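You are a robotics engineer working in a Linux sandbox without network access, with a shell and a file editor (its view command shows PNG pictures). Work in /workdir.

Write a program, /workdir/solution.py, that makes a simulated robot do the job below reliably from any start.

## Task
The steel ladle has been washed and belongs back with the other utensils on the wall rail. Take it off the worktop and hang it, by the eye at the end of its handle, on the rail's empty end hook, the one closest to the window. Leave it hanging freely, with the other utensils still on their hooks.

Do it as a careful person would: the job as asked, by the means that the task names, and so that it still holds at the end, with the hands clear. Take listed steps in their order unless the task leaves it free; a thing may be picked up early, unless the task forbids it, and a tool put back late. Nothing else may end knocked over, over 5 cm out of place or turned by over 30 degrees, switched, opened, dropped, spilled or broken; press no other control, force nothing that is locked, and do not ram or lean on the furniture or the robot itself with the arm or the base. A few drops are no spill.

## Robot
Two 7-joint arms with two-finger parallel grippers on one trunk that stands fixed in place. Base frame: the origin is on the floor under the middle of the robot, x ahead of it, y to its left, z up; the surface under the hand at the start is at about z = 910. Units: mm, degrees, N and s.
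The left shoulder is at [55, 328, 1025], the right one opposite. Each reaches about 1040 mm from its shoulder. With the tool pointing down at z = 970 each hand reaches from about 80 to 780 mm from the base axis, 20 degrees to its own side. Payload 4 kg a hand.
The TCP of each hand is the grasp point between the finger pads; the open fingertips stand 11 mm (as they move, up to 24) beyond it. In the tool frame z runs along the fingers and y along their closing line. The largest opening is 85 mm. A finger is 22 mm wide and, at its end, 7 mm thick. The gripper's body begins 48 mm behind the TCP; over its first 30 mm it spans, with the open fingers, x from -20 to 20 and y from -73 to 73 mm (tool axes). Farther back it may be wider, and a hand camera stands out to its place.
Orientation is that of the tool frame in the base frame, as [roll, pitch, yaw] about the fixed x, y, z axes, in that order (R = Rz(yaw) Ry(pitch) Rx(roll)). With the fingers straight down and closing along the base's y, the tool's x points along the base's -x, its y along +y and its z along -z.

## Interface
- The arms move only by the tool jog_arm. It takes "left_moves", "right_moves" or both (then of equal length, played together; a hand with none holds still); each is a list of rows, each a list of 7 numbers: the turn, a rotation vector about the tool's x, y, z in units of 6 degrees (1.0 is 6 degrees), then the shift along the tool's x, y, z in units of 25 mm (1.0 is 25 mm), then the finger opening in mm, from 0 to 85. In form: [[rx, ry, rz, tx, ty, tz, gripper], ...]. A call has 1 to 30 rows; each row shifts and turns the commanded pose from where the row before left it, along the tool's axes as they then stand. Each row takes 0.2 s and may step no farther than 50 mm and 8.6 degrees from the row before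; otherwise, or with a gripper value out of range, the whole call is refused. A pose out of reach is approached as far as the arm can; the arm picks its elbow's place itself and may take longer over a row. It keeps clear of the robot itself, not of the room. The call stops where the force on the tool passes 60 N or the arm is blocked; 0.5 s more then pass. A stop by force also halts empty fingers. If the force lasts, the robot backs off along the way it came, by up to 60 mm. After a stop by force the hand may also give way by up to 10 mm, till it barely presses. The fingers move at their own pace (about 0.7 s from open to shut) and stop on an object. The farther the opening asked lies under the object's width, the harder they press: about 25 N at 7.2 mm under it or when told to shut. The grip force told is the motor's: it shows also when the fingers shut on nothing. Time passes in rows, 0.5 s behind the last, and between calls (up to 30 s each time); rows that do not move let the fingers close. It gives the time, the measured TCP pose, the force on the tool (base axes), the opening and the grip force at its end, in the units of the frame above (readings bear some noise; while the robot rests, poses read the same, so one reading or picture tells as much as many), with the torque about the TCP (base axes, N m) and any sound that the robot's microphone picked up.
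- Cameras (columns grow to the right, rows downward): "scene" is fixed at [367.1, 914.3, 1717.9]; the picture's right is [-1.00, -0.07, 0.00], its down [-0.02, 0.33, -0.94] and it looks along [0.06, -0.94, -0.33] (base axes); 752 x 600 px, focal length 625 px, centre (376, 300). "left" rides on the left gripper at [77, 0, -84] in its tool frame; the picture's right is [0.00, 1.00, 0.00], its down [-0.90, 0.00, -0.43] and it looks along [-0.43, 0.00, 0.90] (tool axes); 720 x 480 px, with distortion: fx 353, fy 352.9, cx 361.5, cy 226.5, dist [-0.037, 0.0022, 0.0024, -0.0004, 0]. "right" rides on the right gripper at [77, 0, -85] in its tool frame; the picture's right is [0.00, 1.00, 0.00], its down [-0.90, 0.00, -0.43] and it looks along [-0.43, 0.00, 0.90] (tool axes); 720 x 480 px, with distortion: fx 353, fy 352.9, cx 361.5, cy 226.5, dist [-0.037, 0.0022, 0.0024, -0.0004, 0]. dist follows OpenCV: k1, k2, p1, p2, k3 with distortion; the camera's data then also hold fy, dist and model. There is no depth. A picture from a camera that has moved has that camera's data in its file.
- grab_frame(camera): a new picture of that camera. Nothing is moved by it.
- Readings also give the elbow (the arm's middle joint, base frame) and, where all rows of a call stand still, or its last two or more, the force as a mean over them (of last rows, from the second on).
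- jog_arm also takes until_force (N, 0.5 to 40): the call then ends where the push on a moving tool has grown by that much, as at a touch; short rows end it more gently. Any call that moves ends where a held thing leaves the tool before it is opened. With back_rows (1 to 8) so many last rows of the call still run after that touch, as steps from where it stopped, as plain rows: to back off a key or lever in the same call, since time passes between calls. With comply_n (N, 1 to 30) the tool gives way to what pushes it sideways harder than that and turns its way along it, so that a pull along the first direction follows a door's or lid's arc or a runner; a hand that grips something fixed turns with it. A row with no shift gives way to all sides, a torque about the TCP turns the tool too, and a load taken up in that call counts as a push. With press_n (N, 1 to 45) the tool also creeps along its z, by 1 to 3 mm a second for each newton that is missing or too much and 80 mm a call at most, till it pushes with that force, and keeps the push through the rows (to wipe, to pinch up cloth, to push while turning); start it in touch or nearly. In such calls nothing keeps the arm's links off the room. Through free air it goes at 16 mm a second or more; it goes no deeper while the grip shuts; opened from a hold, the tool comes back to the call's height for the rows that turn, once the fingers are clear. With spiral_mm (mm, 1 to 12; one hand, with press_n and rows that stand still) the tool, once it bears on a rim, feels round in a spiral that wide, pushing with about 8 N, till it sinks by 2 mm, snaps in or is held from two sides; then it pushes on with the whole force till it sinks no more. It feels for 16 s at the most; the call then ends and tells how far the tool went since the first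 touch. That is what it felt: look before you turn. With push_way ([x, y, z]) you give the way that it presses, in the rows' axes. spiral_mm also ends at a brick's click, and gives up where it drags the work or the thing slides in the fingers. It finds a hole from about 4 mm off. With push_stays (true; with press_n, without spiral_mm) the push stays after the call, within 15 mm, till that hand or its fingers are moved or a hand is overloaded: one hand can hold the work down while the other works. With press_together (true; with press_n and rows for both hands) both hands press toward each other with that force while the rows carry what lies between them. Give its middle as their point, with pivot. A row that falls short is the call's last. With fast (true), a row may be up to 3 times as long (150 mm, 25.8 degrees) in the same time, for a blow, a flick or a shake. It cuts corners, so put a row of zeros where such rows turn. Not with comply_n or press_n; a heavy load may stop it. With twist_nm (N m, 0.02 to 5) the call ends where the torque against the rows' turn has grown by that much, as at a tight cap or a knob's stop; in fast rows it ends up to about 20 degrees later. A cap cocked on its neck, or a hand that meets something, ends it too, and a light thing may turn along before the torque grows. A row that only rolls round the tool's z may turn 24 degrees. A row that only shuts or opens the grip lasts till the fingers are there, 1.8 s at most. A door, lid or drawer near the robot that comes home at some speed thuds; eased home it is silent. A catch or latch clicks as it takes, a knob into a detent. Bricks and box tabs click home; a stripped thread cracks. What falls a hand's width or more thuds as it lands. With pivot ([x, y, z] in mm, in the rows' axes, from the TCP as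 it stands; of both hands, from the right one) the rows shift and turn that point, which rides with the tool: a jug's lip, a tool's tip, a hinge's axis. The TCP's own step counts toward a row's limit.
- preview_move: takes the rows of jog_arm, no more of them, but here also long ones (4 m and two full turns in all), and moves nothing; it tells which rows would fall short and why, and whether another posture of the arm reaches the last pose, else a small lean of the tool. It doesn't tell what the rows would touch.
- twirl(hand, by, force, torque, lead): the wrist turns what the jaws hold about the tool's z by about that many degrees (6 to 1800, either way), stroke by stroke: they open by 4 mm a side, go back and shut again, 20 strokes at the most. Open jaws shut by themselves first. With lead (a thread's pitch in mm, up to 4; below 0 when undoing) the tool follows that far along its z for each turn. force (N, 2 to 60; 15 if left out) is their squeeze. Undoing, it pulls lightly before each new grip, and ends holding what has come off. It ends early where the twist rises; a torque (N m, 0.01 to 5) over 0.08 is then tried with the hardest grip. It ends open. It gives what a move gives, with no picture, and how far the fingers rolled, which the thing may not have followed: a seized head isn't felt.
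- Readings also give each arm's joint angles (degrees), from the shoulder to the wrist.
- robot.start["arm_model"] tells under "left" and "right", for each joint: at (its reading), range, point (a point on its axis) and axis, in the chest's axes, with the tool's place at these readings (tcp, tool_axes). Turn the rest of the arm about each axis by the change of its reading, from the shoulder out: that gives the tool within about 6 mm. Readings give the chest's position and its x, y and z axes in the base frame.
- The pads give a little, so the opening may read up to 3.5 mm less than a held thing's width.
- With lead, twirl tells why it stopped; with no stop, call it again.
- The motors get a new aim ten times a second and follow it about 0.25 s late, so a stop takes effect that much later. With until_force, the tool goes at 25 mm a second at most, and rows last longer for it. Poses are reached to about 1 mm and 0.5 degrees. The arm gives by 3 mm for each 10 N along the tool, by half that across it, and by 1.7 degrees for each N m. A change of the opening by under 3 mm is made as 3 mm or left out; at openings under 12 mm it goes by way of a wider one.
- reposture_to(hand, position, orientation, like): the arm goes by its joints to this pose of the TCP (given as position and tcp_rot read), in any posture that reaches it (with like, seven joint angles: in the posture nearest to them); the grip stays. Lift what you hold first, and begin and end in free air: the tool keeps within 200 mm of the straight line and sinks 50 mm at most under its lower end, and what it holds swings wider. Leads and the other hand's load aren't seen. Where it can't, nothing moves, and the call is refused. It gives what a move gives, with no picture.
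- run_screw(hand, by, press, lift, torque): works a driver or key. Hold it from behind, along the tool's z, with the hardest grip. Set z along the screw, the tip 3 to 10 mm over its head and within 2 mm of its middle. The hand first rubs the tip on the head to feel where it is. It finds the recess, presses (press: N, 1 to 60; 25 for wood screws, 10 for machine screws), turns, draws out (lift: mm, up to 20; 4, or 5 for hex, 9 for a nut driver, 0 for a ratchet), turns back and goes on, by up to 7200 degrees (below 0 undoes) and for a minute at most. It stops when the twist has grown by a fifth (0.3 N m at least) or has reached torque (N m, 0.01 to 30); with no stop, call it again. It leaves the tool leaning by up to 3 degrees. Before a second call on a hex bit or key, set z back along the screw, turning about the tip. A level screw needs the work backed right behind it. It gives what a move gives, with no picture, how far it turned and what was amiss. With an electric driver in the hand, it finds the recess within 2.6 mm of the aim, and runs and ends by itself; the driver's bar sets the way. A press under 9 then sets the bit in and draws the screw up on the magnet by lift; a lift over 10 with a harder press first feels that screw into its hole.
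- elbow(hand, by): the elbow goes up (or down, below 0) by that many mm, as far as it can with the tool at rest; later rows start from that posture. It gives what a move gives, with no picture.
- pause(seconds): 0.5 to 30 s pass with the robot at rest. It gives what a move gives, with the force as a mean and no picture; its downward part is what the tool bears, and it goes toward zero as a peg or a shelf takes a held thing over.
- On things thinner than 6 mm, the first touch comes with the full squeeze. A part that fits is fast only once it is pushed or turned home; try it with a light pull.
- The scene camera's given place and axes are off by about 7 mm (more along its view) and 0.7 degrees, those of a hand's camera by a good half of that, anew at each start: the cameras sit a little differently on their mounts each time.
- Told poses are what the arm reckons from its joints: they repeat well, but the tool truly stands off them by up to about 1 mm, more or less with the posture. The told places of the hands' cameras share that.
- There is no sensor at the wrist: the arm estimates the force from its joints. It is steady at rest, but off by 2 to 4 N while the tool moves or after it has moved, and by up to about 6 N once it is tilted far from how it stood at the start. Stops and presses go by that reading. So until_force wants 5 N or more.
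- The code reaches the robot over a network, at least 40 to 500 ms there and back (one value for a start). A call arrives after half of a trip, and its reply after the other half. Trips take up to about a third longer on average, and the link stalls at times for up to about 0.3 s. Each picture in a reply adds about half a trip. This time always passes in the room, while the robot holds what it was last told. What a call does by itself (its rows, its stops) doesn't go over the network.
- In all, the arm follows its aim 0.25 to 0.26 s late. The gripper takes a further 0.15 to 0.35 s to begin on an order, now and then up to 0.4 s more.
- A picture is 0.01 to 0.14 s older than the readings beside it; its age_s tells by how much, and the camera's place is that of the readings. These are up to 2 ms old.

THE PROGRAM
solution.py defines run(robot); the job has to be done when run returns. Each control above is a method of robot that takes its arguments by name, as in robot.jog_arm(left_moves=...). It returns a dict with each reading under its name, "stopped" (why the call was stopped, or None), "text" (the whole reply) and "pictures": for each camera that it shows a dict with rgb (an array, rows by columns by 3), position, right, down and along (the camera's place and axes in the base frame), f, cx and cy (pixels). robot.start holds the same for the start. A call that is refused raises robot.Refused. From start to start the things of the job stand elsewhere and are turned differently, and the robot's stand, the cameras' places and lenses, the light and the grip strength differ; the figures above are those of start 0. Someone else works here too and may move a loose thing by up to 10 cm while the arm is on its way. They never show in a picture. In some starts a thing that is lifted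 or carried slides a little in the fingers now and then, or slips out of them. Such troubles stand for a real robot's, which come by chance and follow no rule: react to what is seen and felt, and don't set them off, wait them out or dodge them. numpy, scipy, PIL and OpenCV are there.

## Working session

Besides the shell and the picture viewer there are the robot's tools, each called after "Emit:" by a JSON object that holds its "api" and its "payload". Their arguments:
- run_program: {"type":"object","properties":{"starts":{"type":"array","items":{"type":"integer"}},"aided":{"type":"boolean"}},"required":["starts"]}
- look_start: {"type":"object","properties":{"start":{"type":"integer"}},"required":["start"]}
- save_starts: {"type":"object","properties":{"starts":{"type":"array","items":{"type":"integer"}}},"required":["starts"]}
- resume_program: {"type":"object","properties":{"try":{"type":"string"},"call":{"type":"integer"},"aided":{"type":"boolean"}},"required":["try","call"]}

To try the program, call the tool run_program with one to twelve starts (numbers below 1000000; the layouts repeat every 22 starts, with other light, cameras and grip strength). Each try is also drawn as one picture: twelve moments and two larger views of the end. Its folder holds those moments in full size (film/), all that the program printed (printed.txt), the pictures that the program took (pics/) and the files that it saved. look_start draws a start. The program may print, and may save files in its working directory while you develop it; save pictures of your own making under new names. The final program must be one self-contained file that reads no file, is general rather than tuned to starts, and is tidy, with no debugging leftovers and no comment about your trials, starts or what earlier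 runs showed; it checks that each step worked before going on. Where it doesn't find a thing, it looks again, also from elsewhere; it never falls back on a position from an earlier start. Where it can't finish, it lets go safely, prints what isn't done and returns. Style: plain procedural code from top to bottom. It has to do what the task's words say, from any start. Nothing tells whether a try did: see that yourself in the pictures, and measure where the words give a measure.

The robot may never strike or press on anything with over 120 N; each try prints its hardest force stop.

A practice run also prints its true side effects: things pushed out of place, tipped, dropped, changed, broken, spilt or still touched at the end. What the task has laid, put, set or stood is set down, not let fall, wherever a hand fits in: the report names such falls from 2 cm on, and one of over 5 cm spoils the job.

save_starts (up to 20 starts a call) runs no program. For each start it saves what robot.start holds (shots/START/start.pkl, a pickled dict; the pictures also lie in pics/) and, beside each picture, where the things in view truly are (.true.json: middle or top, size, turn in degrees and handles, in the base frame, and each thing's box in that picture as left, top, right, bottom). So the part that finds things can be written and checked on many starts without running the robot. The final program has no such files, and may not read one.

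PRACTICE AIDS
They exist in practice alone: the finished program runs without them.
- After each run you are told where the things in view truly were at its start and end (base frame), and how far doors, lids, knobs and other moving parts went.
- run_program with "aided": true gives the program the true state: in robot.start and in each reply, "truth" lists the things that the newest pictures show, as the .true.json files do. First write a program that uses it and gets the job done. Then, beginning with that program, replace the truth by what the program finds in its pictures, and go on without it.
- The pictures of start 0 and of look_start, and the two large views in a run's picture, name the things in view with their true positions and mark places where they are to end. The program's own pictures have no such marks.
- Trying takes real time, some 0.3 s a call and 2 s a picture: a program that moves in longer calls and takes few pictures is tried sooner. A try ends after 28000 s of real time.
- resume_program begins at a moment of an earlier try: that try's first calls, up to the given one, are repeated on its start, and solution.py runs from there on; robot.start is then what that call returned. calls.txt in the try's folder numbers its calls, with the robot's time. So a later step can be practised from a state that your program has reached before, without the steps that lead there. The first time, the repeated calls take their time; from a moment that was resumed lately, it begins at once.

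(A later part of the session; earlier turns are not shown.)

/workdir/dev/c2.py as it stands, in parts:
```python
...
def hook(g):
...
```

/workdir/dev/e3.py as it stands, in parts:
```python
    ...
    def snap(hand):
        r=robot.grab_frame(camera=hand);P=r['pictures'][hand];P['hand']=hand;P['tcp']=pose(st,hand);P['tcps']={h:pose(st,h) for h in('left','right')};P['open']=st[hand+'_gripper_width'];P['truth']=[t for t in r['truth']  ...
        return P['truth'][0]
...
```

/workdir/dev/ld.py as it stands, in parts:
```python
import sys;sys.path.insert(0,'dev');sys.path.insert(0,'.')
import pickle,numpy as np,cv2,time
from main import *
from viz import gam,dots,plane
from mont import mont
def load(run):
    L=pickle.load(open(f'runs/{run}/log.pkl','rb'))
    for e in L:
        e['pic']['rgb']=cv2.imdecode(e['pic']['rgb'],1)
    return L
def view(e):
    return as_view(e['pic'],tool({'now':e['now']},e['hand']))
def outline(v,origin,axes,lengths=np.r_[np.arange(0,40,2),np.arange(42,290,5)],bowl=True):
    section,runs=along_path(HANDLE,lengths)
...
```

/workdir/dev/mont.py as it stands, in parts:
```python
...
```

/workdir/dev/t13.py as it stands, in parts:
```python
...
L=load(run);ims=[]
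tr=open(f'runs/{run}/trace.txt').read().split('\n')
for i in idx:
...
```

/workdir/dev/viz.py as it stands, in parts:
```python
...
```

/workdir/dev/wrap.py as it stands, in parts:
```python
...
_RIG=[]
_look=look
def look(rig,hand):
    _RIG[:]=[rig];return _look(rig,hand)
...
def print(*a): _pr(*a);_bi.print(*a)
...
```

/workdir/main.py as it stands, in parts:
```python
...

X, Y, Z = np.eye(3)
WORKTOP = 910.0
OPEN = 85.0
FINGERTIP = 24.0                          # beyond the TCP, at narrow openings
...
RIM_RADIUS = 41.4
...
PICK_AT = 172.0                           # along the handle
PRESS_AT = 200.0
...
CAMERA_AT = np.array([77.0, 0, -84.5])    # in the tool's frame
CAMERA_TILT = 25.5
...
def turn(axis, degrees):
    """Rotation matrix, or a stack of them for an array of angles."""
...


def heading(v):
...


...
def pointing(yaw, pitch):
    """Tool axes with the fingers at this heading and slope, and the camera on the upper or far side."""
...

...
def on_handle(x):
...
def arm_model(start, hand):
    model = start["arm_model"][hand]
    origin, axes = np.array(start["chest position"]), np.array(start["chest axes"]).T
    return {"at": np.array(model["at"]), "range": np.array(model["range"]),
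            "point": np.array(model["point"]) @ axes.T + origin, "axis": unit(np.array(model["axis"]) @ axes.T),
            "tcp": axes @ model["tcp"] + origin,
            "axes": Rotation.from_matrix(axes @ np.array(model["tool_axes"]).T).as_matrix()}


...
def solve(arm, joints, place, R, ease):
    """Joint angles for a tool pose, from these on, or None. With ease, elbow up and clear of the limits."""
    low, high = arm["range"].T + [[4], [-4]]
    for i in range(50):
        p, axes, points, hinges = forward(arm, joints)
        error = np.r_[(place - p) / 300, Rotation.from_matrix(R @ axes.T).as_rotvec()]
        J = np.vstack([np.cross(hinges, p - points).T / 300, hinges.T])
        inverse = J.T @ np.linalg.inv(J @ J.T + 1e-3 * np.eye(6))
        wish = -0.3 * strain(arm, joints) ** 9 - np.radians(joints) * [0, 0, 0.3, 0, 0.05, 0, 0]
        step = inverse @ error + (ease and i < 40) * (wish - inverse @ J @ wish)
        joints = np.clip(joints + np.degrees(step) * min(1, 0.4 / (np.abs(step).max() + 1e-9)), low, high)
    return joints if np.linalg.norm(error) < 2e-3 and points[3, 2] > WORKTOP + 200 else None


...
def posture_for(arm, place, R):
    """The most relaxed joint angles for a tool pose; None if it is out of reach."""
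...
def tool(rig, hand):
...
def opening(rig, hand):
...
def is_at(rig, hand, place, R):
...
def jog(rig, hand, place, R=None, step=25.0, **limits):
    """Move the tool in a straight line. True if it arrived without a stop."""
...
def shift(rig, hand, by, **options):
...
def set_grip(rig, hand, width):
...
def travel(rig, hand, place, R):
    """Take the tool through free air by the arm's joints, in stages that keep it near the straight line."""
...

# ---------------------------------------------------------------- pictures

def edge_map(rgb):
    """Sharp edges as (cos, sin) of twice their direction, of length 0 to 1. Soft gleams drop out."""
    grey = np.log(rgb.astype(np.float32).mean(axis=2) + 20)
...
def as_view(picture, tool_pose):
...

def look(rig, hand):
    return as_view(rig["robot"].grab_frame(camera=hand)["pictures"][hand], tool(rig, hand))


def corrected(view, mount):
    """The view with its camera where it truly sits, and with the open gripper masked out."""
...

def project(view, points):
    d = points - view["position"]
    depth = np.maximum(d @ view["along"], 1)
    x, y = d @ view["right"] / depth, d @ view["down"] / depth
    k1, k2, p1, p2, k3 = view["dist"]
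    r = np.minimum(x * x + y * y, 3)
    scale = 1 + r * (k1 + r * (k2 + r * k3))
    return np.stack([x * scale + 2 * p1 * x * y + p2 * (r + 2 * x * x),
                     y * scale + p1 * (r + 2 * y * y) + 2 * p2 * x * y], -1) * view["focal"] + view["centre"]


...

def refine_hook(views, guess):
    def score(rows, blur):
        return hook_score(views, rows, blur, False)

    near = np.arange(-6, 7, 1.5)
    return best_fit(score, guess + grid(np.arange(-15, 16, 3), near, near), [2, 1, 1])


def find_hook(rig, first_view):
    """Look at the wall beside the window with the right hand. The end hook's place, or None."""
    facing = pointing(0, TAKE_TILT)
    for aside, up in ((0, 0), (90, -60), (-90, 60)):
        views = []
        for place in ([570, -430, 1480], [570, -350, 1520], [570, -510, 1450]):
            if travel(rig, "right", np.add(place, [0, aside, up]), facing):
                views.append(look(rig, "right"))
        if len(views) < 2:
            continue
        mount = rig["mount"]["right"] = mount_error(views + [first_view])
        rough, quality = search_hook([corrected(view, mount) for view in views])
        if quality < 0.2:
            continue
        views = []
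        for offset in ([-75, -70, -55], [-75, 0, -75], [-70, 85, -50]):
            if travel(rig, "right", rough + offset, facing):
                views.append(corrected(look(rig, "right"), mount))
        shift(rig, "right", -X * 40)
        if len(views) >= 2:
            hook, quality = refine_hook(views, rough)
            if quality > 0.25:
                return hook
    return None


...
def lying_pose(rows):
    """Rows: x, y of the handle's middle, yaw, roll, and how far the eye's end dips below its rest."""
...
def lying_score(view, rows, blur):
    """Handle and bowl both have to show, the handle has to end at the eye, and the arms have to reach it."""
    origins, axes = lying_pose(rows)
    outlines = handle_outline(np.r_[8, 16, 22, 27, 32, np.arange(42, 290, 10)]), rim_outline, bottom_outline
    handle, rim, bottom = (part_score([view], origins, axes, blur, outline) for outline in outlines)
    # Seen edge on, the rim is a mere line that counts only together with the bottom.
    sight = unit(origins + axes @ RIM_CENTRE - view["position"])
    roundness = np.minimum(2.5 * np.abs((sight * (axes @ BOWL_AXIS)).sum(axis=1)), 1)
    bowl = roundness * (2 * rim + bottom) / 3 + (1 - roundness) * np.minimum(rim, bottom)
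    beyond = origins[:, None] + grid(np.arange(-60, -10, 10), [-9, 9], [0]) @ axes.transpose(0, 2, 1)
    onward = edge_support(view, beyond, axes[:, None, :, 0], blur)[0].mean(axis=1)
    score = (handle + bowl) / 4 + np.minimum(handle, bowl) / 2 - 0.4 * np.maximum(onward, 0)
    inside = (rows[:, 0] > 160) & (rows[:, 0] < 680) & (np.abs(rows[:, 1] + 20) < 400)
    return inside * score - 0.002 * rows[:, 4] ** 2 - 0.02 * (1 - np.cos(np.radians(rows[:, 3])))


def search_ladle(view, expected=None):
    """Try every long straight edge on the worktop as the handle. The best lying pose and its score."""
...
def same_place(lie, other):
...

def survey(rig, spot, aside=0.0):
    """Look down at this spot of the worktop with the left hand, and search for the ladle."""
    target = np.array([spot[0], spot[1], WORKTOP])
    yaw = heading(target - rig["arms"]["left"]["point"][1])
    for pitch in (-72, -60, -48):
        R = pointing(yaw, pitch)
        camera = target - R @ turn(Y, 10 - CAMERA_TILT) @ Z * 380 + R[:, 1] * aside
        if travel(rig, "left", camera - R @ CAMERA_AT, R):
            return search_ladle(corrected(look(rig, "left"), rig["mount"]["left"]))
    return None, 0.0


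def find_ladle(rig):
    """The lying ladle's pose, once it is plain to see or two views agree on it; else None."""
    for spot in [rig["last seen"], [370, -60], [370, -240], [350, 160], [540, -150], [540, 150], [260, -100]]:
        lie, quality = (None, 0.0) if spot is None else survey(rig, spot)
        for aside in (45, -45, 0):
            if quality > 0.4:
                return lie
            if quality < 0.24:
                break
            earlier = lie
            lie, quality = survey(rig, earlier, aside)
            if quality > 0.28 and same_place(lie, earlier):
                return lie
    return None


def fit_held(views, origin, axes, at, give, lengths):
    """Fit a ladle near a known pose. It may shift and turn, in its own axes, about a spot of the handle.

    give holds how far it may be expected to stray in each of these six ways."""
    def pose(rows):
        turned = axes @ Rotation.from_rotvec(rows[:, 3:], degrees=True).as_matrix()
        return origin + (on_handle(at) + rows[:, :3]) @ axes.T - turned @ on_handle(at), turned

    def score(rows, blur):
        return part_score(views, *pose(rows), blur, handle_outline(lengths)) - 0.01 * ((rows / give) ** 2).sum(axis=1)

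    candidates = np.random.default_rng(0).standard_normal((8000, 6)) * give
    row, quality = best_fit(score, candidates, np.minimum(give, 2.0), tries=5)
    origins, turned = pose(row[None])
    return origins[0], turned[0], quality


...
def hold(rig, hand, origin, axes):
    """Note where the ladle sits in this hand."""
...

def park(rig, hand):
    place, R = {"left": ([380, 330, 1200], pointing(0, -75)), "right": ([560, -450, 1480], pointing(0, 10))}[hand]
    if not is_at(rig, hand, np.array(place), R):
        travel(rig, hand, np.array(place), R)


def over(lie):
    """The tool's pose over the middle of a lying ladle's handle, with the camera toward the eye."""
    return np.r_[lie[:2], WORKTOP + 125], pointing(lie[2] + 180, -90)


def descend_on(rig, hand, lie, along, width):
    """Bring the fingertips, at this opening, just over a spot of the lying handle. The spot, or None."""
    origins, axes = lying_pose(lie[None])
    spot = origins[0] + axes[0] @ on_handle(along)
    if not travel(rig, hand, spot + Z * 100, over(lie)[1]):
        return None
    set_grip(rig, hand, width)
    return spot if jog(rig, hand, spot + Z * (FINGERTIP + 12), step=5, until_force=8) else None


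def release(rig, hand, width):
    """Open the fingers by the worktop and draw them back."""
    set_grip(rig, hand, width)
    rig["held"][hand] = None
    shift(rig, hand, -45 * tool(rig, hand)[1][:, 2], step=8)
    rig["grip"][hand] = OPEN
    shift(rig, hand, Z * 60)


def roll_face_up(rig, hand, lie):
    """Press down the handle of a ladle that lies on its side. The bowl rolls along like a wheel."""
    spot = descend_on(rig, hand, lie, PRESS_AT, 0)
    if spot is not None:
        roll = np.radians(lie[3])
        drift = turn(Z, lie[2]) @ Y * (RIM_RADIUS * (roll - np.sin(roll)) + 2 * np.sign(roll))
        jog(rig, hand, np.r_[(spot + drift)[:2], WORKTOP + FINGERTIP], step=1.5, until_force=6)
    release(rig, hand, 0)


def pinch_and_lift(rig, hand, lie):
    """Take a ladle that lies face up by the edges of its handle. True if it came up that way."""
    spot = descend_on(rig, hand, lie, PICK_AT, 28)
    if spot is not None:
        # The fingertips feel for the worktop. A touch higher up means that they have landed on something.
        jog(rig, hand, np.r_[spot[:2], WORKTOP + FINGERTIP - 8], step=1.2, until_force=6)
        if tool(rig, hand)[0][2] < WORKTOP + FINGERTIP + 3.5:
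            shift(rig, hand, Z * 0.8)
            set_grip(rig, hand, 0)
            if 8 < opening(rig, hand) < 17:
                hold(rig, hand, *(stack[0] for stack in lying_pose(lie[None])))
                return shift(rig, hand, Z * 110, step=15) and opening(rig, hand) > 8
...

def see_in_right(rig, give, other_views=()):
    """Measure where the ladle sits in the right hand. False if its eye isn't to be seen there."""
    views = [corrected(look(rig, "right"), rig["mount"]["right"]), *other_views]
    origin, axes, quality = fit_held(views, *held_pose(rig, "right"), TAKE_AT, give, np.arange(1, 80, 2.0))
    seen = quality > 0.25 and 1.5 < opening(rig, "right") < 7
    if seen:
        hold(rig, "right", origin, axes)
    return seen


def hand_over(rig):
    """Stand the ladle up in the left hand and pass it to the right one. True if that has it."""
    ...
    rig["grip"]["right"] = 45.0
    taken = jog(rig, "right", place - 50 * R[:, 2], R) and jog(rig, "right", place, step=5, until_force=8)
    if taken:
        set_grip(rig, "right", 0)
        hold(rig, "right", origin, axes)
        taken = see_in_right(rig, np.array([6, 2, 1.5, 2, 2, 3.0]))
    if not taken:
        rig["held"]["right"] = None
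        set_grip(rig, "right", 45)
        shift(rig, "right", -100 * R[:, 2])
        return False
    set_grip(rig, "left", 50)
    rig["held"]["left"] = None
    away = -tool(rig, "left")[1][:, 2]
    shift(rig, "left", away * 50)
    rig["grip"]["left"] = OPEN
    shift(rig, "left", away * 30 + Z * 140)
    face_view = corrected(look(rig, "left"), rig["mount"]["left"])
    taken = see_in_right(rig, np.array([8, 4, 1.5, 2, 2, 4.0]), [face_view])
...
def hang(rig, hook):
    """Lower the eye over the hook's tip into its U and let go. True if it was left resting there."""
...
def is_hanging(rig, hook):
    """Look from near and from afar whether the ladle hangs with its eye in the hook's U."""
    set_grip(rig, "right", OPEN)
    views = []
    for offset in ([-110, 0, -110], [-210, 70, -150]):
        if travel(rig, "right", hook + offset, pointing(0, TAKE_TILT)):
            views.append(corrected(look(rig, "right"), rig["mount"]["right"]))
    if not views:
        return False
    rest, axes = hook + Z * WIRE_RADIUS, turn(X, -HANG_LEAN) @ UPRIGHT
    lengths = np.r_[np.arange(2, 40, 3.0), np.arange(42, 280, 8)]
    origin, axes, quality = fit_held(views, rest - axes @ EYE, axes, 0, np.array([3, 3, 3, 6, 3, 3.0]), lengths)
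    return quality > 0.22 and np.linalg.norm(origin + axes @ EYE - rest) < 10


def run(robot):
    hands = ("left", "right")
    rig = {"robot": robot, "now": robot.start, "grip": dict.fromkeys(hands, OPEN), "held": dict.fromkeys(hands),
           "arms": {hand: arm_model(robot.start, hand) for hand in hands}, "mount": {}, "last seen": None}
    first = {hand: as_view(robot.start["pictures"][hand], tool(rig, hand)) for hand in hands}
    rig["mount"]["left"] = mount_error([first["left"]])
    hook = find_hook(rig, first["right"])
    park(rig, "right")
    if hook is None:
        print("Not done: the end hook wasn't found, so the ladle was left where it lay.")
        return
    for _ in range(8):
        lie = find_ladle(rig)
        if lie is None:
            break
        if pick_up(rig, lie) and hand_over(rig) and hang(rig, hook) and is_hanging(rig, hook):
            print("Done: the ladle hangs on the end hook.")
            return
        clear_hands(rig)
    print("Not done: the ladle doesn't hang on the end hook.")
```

View /workdir/pics/a.png

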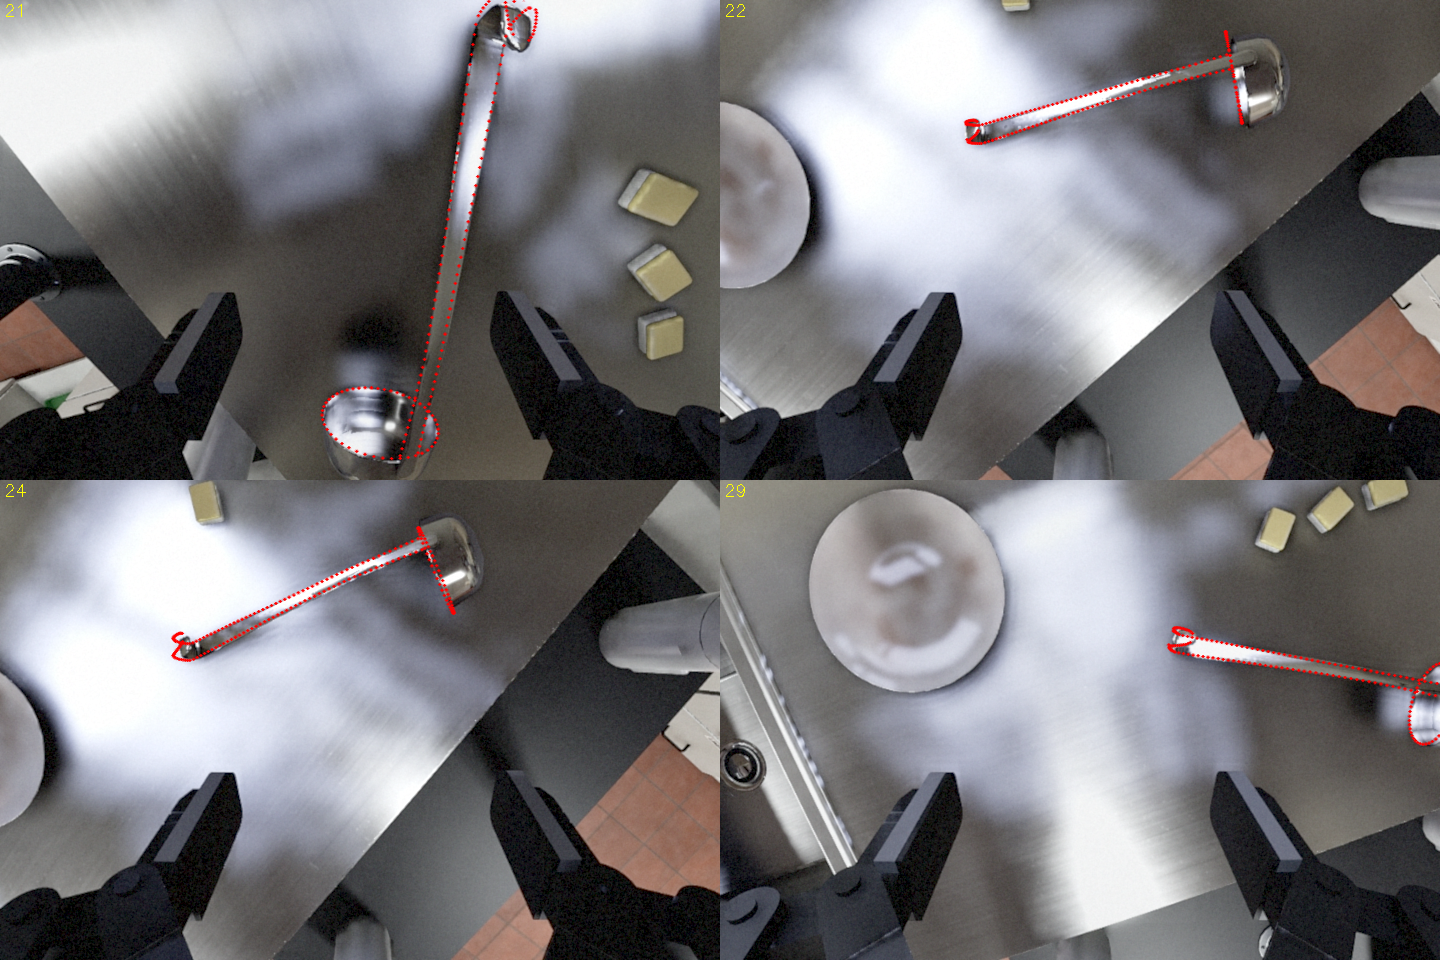

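```bash
cd /workdir && python3 - <<'E'
s=open('main.py').read()
s=s.replace("bowl = roundness * (2 * rim + bottom) / 3 + (1 - roundness) * np.minimum(rim, bottom)",
            "bowl = roundness * (2 * rim + np.maximum(bottom, rim / 2)) / 3 + (1 - roundness) * np.minimum(rim, bottom)")
s=s.replace("- 0.02 * (1 - np.cos(np.radians(rows[:, 3])))","- 0.015 * (1 - np.cos(np.radians(rows[:, 3])))")
# finding
old=s[s.index("def survey("):s.index("def fit_held(")]
new='''def survey(rig, spot, aside=0.0):
    """Look down at this spot of the worktop with the left hand, and search for the ladle."""
    park(rig, "right")
    target = np.array([spot[0], spot[1], WORKTOP])
    yaw = heading(target - rig["arms"]["left"]["point"][1])
    for pitch in (-72, -60, -48):
        R = pointing(yaw, pitch)
        camera = target - R @ turn(Y, 10 - CAMERA_TILT) @ Z * 380 + R[:, 1] * aside
        if travel(rig, "left", camera - R @ CAMERA_AT, R):
            return search_ladle(look(rig, "left"))
    return None, 0.0


def lying_spot(lie, along):
    origins, axes = lying_pose(lie[None])
    return origins[0] + axes[0] @ on_handle(along)


def look_down_on(rig, lie, least):
    """Take a hand right over the ladle, the camera toward its eye, till it is seen where it was expected."""
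    for _ in range(4):
        place, R = np.r_[lie[:2], WORKTOP + 125], pointing(lie[2] + 180, -90)
        needed = [place, lying_spot(lie, PRESS_AT) + Z * 100, lying_spot(lie, PRESS_AT)]
        hand = "left" if all(posture_for(rig["arms"]["left"], p, R) is not None for p in needed) else "right"
        park(rig, OTHER[hand])
        if not travel(rig, hand, place, R):
            break
        expected = lie
        lie, quality = search_ladle(look(rig, hand), expected)
        if quality < 0.22:
            break
        if same_place(lie, expected):
            return (hand, lie) if quality > least else (None, None)
    return None, None


def find_ladle(rig):
    """Search the worktop, following plain clues first. The hand that is then over the ladle, and its pose."""
    hand, lie = (None, None) if rig["last seen"] is None else look_down_on(rig, rig["last seen"], 0.3)
    for least in (0.3, 0.22):
        for spot in ([370, -60], [370, -240], [350, 160], [540, -150], [540, 150], [260, -100]):
            if hand:
                return hand, lie
            clue, quality = survey(rig, spot)
            if 0.24 < quality < 0.4:
                clue, quality = survey(rig, clue, 45)
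            if quality > least:
                hand, lie = look_down_on(rig, clue, least)
    return hand, lie


'''
s=s.replace(old,new)
# park moves up to the arms
old=s[s.index("def park("):s.index("def descend_on(")]
s=s.replace(old,"")
s=s.replace('''

# ---------------------------------------------------------------- pictures
''','''

def park(rig, hand):
    """Get this hand out of the other one's way."""
    place, R = {"left": ([380, 330, 1200], pointing(0, -75)), "right": ([560, -450, 1480], pointing(0, 10))}[hand]
    if not is_at(rig, hand, np.array(place), R):
        travel(rig, hand, np.array(place), R)


# ---------------------------------------------------------------- pictures
''')
s=s.replace('X, Y, Z = np.eye(3)\n','X, Y, Z = np.eye(3)\nOTHER = {"left": "right", "right": "left"}\n')
old=s[s.index("def descend_on("):s.index("def see_in_right(")]
new='''def descend_on(rig, hand, lie, along, width):
    """Bring the fingertips, at this opening, just over a spot of the lying handle. True if they got there."""
    spot = lying_spot(lie, along)
    if not travel(rig, hand, spot + Z * 100, pointing(lie[2] + 180, -90)):
        return False
    set_grip(rig, hand, width)
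    return jog(rig, hand, spot + Z * (FINGERTIP + 12), step=5, until_force=8)


def release(rig, hand, width):
    """Open the fingers to this width, draw them back, and open them fully."""
    set_grip(rig, hand, width)
    rig["held"][hand] = None
    shift(rig, hand, -45 * tool(rig, hand)[1][:, 2], step=8)
    rig["grip"][hand] = OPEN
    shift(rig, hand, Z * 60, step=12)


def roll_face_up(rig, hand, lie):
    """Press down the handle of a ladle that lies on its side. The bowl rolls along like a wheel."""
    rolled = lie - [0, 0, 0, np.clip(lie[3], -95, 95), 0]
    before, after = np.radians([lie[3], rolled[3]])
    rolled[:2] += (turn(Z, lie[2]) @ Y)[:2] * RIM_RADIUS * (before - np.sin(before) - after + np.sin(after))
    if descend_on(rig, hand, lie, PRESS_AT, 0):
        shift(rig, hand, -Z * 11, step=1.5, until_force=6)
        jog(rig, hand, lying_spot(rolled, PRESS_AT) + Z * (FINGERTIP - 3), step=1.5, until_force=6)
    release(rig, hand, 0)
    rig["last seen"] = rolled


def pick_up(rig, hand, lie):
    """Take a ladle that lies face up by the edges of its handle. True if it came up that way."""
    rig["last seen"] = lie
    if descend_on(rig, hand, lie, PICK_AT, 28):
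        # The fingertips feel for the worktop. A touch higher up means that they have landed on something.
        jog(rig, hand, np.r_[tool(rig, hand)[0][:2], WORKTOP + FINGERTIP - 8], step=1.2, until_force=6)
        if tool(rig, hand)[0][2] < WORKTOP + FINGERTIP + 3.5:
            shift(rig, hand, Z * 0.8)
            set_grip(rig, hand, 0)
            if 8 < opening(rig, hand) < 17:
                hold(rig, hand, *(stack[0] for stack in lying_pose(lie[None])))
                return shift(rig, hand, Z * 110, step=15) and opening(rig, hand) > 8
    release(rig, hand, 28)
    return False


def lay_down(rig, hand):
    """Put the ladle on the middle of the worktop, if the hand still has it, and let go."""
    origin, axes = rig["held"][hand]
    lie = np.array([410, 0, {"left": 110, "right": -110}[hand], 0, 0], float)
    R = pointing(lie[2] + 180, heading(-axes[[0, 2], 0]) - 85)
    place = np.r_[lie[:2], WORKTOP + 150] - R @ (origin + axes @ on_handle(150))
    park(rig, OTHER[hand])
    arrived = any(opening(rig, hand) > 1.5 and travel(rig, hand, place, R) for _ in range(3))
    if opening(rig, hand) > 1.5:
        if not arrived:
            return
        if jog(rig, hand, place - Z * 90, step=5, until_force=8):
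            jog(rig, hand, place - Z * 160, step=2, until_force=6)
        shift(rig, hand, Z * 1.5)
        rig["last seen"] = lie
    release(rig, hand, opening(rig, hand) + 16)


'''
s=s.replace(old,new)
# look() gives corrected views
s=s.replace('''def look(rig, hand):
    return as_view(rig["robot"].grab_frame(camera=hand)["pictures"][hand], tool(rig, hand))


''','''def snap(rig, hand):
    return as_view(rig["robot"].grab_frame(camera=hand)["pictures"][hand], tool(rig, hand))


''')
s=s.replace('''def project(view, points):''','''def look(rig, hand):
    return corrected(snap(rig, hand), rig["mount"][hand])


def project(view, points):''')
s=s.replace('views.append(look(rig, "right"))\n        if len(views) < 2','views.append(snap(rig, "right"))\n        if len(views) < 2')
s=s.replace('corrected(look(rig, "right"), mount)','look(rig, "right")')
s=s.replace('corrected(look(rig, "right"), rig["mount"]["right"])','look(rig, "right")').replace('corrected(look(rig, "left"), rig["mount"]["left"])','look(rig, "left")')
s=s.replace('''        set_grip(rig, "right", 45)
        shift(rig, "right", -100 * R[:, 2])
''','''        set_grip(rig, "right", OPEN)
        shift(rig, "right", -100 * R[:, 2])
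''')
old=s[s.index('    hook = find_hook(rig, first["right"])'):]
new='''    hook = find_hook(rig, first["right"])
    if hook is None:
        print("Not done: the end hook wasn't found, so the ladle was left where it lay.")
        return
    for _ in range(14):
        hand, lie = find_ladle(rig)
        if not hand:
            break
        if abs(lie[3]) > 17:
            roll_face_up(rig, hand, lie)
        elif pick_up(rig, hand, lie) and hand == "left" and hand_over(rig) and hang(rig, hook) and is_hanging(rig, hook):
            print("Done: the ladle hangs on the end hook.")
            return
        # A step failed, or the right hand has fetched the ladle from beyond the left one's reach.
        for hand in hands:
            if rig["held"][hand]:
                lay_down(rig, hand)
        if any(rig["held"].values()):
            break
    print("Not done: the ladle doesn't hang on the end hook.")
'''
s=s.replace(old,new)
open('main.py','w').write(s)
w=open('dev/wrap.py').read()
w=w.replace("_look=look\ndef look(rig,hand):","_look=snap\ndef snap(rig,hand):")
open('dev/wrap.py','w').write(w)
E
grep -n "corrected(" main.py; cat > dev/t16.py <<'E'
from ld import *
from multiprocessing import Pool
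st=pickle.load(open('shots/0/start.pkl','rb'));arms={h:arm_model(st,h) for h in('left','right')}
def cell(xy):
    out=''
    for yaw in range(-180,180,30):
        lie=np.array([*xy,yaw,0,0.]);place,R=np.r_[lie[:2],WORKTOP+125],pointing(yaw+180,-90)
        need=[place,lying_spot(lie,PRESS_AT)+Z*100,lying_spot(lie,PRESS_AT)]
        ok=lambda h:all(posture_for(arms[h],p,R) is not None for p in need)
        out+='L' if ok('left') else 'r' if ok('right') else '.'
    return out
if __name__=='__main__':
    xs=[170,230,300,400,500,580];ys=[350,250,100,-50,-150,-250,-330,-400]
    res=Pool(2).map(cell,[(x,y) for y in ys for x in xs]);print('    ',xs)
    for i,y in enumerate(ys):print(f'{y:5}',*res[i*len(xs):(i+1)*len(xs)])
E
time OMP_NUM_THREADS=1 python3 dev/t16.py; time python3 dev/t8.py 012 013 014 015 016 | head -5
```

```text
255:def corrected(view, mount):
263:    return corrected(snap(rig, hand), rig["mount"][hand])
397:        rough, quality = search_hook([corrected(view, mount) for view in views])
     [170, 230, 300, 400, 500, 580]
  350 ............ ....LL.LLL.. LLLLLL.LLLLL LLLLLL.LLLLL LLLLLL.LLLLL LLLLLLLLLLLL
  250 rrrrLrLrrrrr rrLLLrLLLLrr LLLLLLLLLLLL LLLLLLLLLLLL LLLLLLLLLLLL LLLLLLLLLLLL
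  100 LLLLrLLLLLLL LLLLrLLLLLLL LLLLLLLLLLLL LLLLLrLLLLLL LLLLLLLLLLLL LLLLLLLLLLLL
  -50 LLLLLLLLLLLL LLLLLLLLLLLL LLLLrLLLLLLL LLLLLLLLLLLL LLLLLLLLLLLL LLLrrrrLLLLL
 -150 LLLLLLLLLLLL LLLLLLLLLLLL LLLLLLLLLLLL LLLLLLLLLLLL LLLrrrrLLLLL rrrrrrrrrrrr
 -250 LLLLLLLLLLLL LLLLLLLLLLLL LLLrrLLLLLLL rrrrrrrrrrrr rrrrrrrrrrrr rrrrrrrrrrrr
 -330 ............ ...rrr.rrr.. rrrrrr.rrrrr rrrrrr.rrrrr rrrrrr.rrrrr rrrrrr.rrrrr
 -400 ....r.r..... ..rrr.rrr... rrrrrrrrrrrr rrrrrrrrrrrr rrrrrrrrrrrr rrrrrrrrrrrr
survey true 127 [0.24 0.32 0.35 0.38 0.45 0.51]
  false [0.16 0.17 0.17 0.17 0.18 0.19 0.2  0.2  0.2  0.2  0.2  0.21 0.21 0.22 0.22 0.22 0.23 0.23 0.23 0.23 0.23 0.24 0.24 0.24 0.25 0.26 0.27 0.27 0.28 0.3  0.31 0.31 0.32 0.39]
hover true 96 [0.23 0.35 0.41 0.48 0.53 0.58]
  false [0.15 0.24 0.27 0.28]
012_start0 2 S False ########... 0.31 [ 278.  -64. -176.  -54.    0.] [[329.0, -74.0, 954.0], 2.0, 0]
real	0m20.564s
user	0m39.263s
sys	0m0.040s

real	3m55.410s
user	7m1.899s
sys	0m31.123s
```

```bash
cd /workdir && cat > dev/t17.py <<'E'
from ld import *
st=pickle.load(open('shots/0/start.pkl','rb'));arms={h:arm_model(st,h) for h in('left','right')}
print(arms['right']['range'].tolist())
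for p in([400,-330,1035],[230,-330,1035],[230,-330,934],[200,-300,1035]):
  for yaw in list(range(-20,21,4))+[60,90,180]:
    q=posture_for(arms['right'],np.array(p,float),pointing(yaw+180,-90));print(p,yaw,None if q is None else q.round())
E
python3 dev/t17.py
```

```text
[[-175.0, 175.0], [-126.0, 126.0], [-175.0, 175.0], [2.0, 145.0], [-175.0, 175.0], [-117.0, 117.0], [-175.0, 175.0]]
[400, -330, 1035] -20 [ -4.   6.  -4. 103.   0.  72. 160.]
[400, -330, 1035] -16 [ -5.   6.  -5. 103.   1.  72. 164.]
[400, -330, 1035] -12 [ -6.   6.  -6. 103.   1.  72. 167.]
[400, -330, 1035] -8 None
[400, -330, 1035] -4 None
[400, -330, 1035] 0 None
[400, -330, 1035] 4 None
[400, -330, 1035] 8 [   6.    6.    7.  103.   -1.   72. -171.]
[400, -330, 1035] 12 [   5.    6.    6.  103.   -1.   72. -167.]
[400, -330, 1035] 16 [   4.    6.    5.  103.   -0.   72. -163.]
[400, -330, 1035] 20 [   3.    6.    4.  103.   -0.   72. -159.]
[400, -330, 1035] 60 [   0.    6.    0.  103.   -0.   72. -120.]
[400, -330, 1035] 90 [ -0.   6.   0. 103.  -0.  72. -90.]
[400, -330, 1035] 180 [ -0.   6.  -0. 103.   0.  72.   0.]
[230, -330, 1035] -20 [ 20. -20.  13. 124.   5.  76. 151.]
[230, -330, 1035] -16 [ 24. -20.  16. 124.   6.  76. 153.]
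[230, -330, 1035] -12 [ 29. -21.  18. 124.   7.  76. 155.]
[230, -330, 1035] -8 [ 34. -21.  21. 124.   8.  76. 156.]
[230, -330, 1035] -4 [ 40. -23.  25. 124.   9.  77. 157.]
[230, -330, 1035] 0 [ -47.  -22.  -28.  122.  -11.   78. -157.]
[230, -330, 1035] 4 [ -40.  -21.  -24.  123.   -9.   77. -157.]
[230, -330, 1035] 8 [ -34.  -20.  -21.  123.   -7.   76. -156.]
[230, -330, 1035] 12 [ -29.  -20.  -18.  123.   -6.   76. -155.]
[230, -330, 1035] 16 [ -24.  -19.  -15.  123.   -5.   76. -153.]
[230, -330, 1035] 20 [ -20.  -19.  -13.  123.   -4.   76. -151.]
[230, -330, 1035] 60 [  -2.  -19.   -1.  123.   -0.   75. -119.]
[230, -330, 1035] 90 [ -1. -19.  -0. 123.  -0.  75. -89.]
[230, -330, 1035] 180 [ -1. -19.  -0. 123.  -0.  75.   1.]
[230, -330, 934] -20 [ 10. -11.   9. 139.   2.  52. 157.]
[230, -330, 934] -16 [ 13. -11.  11. 139.   3.  52. 160.]
[230, -330, 934] -12 [ 16. -11.  14. 139.   3.  52. 163.]
[230, -330, 934] -8 [ 20. -12.  17. 139.   4.  52. 166.]
[230, -330, 934] -4 [ 25. -12.  21. 139.   5.  52. 168.]
[230, -330, 934] 0 [ -31.  -11.  -25.  138.   -6.   52. -169.]
[230, -330, 934] 4 [ -26.  -11.  -21.  138.   -5.   52. -167.]
[230, -330, 934] 8 [ -22.  -11.  -17.  138.   -4.   52. -165.]
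[230, -330, 934] 12 [ -18.  -11.  -15.  138.   -3.   52. -162.]
[230, -330, 934] 16 [ -16.  -10.  -12.  138.   -3.   52. -159.]
[230, -330, 934] 20 [ -13.  -10.  -10.  139.   -2.   52. -156.]
[230, -330, 934] 60 [  -3.  -10.   -2.  139.   -0.   52. -119.]
[230, -330, 934] 90 [ -2. -10.  -1. 139.  -0.  52. -89.]
[230, -330, 934] 180 [ -2. -10.  -1. 139.  -0.  52.   1.]
[200, -300, 1035] -20 [ 27. -24.   8. 126.   3.  78. 140.]
[200, -300, 1035] -16 [ 30. -24.  10. 126.   4.  78. 143.]
[200, -300, 1035] -12 [ 33. -24.  12. 126.   5.  78. 145.]
[200, -300, 1035] -8 [ 37. -25.  14. 126.   6.  78. 147.]
[200, -300, 1035] -4 [ 41. -25.  16. 126.   7.  78. 148.]
[200, -300, 1035] 0 [ 46. -26.  18. 126.   8.  79. 149.]
[200, -300, 1035] 4 [ 52. -27.  21. 126.  10.  79. 150.]
[200, -300, 1035] 8 [ 58. -28.  24. 126.  11.  80. 150.]
[200, -300, 1035] 12 [ -40.  -28.  -26.  125.  -12.   81. -149.]
[200, -300, 1035] 16 [ -34.  -26.  -23.  125.  -10.   80. -150.]
[200, -300, 1035] 20 [ -28.  -25.  -21.  125.   -9.   79. -149.]
[200, -300, 1035] 60 [   5.  -23.   -4.  125.   -1.   78. -128.]
[200, -300, 1035] 90 [  11.  -23.   -0.  125.   -0.   78. -101.]
[200, -300, 1035] 180 [ 11. -23.  -0. 125.  -0.  78. -11.]
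```

```bash
cd /workdir && python3 - <<'E'
s=open('main.py').read()
s=s.replace("""        J = np.vstack([np.cross(hinges, p - points).T / 300, hinges.T])
""","""        J = np.vstack([np.cross(hinges, p - points).T / 300, hinges.T]) * ((low < joints) & (joints < high))
""")
s=s.replace("needed = [place, lying_spot(lie, PRESS_AT) + Z * 100, lying_spot(lie, PRESS_AT)]","needed = [place, lying_spot(lie, PRESS_AT) + Z * 100, lying_spot(lie, PRESS_AT) + Z * 20]")
open('main.py','w').write(s)
E
sed -i 's/lying_spot(lie,PRESS_AT)\]/lying_spot(lie,PRESS_AT)+Z*20]/' dev/t16.py; python3 dev/t17.py | head -12; OMP_NUM_THREADS=1 python3 dev/t16.py
```

```text
[[-175.0, 175.0], [-126.0, 126.0], [-175.0, 175.0], [2.0, 145.0], [-175.0, 175.0], [-117.0, 117.0], [-175.0, 175.0]]
[400, -330, 1035] -20 [ -4.   6.  -4. 103.   0.  72. 160.]
[400, -330, 1035] -16 [ -5.   6.  -5. 103.   1.  72. 164.]
[400, -330, 1035] -12 [ -6.   6.  -6. 103.   1.  72. 167.]
[400, -330, 1035] -8 [ -9.   6. -10. 102.   1.  72. 171.]
[400, -330, 1035] -4 [-31.   8. -34. 102.   5.  72. 171.]
[400, -330, 1035] 0 [-44.  10. -51. 101.   8.  72. 171.]
[400, -330, 1035] 4 [  33.    6.   37.  104.   -4.   72. -171.]
[400, -330, 1035] 8 [   6.    6.    7.  103.   -1.   72. -171.]
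[400, -330, 1035] 12 [   5.    6.    6.  103.   -1.   72. -167.]
[400, -330, 1035] 16 [   4.    6.    5.  103.   -0.   72. -163.]
[400, -330, 1035] 20 [   3.    6.    4.  103.   -0.   72. -159.]
     [170, 230, 300, 400, 500, 580]
  350 .....LLLL... ..LLLLLLLLL. LLLLLLLLLLLL LLLLLLLLLLLL LLLLLLLLLLLL LLLLLLLLLLLL
  250 rrLLLLLLrrrr LLLLLLLLLLLr LLLLLLLLLLLL LLLLLLLLLLLL LLLLLLLLLLLL LLLLLLLLLLLL
  100 LLLLLLLLLLLL LLLLLLLLLLLL LLLLLLLLLLLL LLLLLLLLLLLL LLLLLLLLLLLL LLLLLLLLLLLL
  -50 LLLLLLLLLLLL LLLLLLLLLLLL LLLLLLLLLLLL LLLLLLLLLLLL LLLLLLLLLLLL LLLrrrrLLLLL
 -150 LLLLLLLLLLLL LLLLLLLLLLLL LLLLLLLLLLLL LLLLLLLLLLLL LLLrrrrLLLLL rrrrrrrrrrrr
 -250 LLLLLLLLLLLL LLLLLLLLLLLL LLLrrLLLLLLL rrrrrrrrrrrr rrrrrrrrrrrr rrrrrrrrrrrr
 -330 ....rrrrr... ..rrrrrrrrr. rrrrrrrrrrrr rrrrrrrrrrrr rrrrrrrrrrrr rrrrrrrrrrrr
 -400 ..rrrrrr.... .rrrrrrrrrr. rrrrrrrrrrrr rrrrrrrrrrrr rrrrrrrrrrrr rrrrrrrrrrrr
```

```bash
cd /workdir && sed -n 110,118p runs/016_start38/calls.txt | cut -c1-150; grep -n mount_error runs/016_start38/trace.txt; grep refine_hook runs/016_start38/trace.txt
cat > dev/mkres.py <<'E'
import sys,pickle,numpy as np,re
run=sys.argv[1]
L=pickle.load(open(f'runs/{run}/log.pkl','rb'));m={h:np.round(v,3).tolist() for h,v in L[-1]['mount'].items()}
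hook=eval([l for l in open(f'runs/{run}/trace.txt') if 'refine_hook' in l][0].split('refine_hook ')[1].rsplit(' ',1)[0])[0]
st=pickle.load(open('shots/0/start.pkl','rb'))
base={k:st[k] for k in('arm_model','chest position','chest axes')}
def plain(x):
    if isinstance(x,dict): return {k:plain(v) for k,v in x.items()}
    return np.asarray(x).tolist()
s=open('main.py').read()
a=s.index('    first = {hand: as_view(');b=s.index('    if hook is None:\n        print("Not done')
s=s[:a]+f'    rig["mount"]={{h:np.array(v) for h,v in {m}.items()}};hook=np.array({hook})\n'+s[b:]
s=s.replace('arm_model(robot.start, hand)',f'arm_model({{**{plain(base)!r},**robot.start}}, hand)')
open('solution.py','w').write(s+open('dev/wrap.py').read())
E
python3 dev/mkres.py 016_start38
```

```text
110 277.3 s reposture_to
111 277.6 s grab_frame
112 283.1 s reposture_to
113 286.9 s reposture_to
114 287.2 s grab_frame
115 291.2 s reposture_to
116 291.6 s grab_frame
117 295.2 s reposture_to
118 295.6 s grab_frame
1:   mount_error [-0.59, -1.39, 2.31, 0.14] 0.1s
10:   mount_error [2.94, -0.98, 0.45, -0.04] 0.4s
   refine_hook [[842.0, -429.34, 1554.03], 0.64] 0.2s
```

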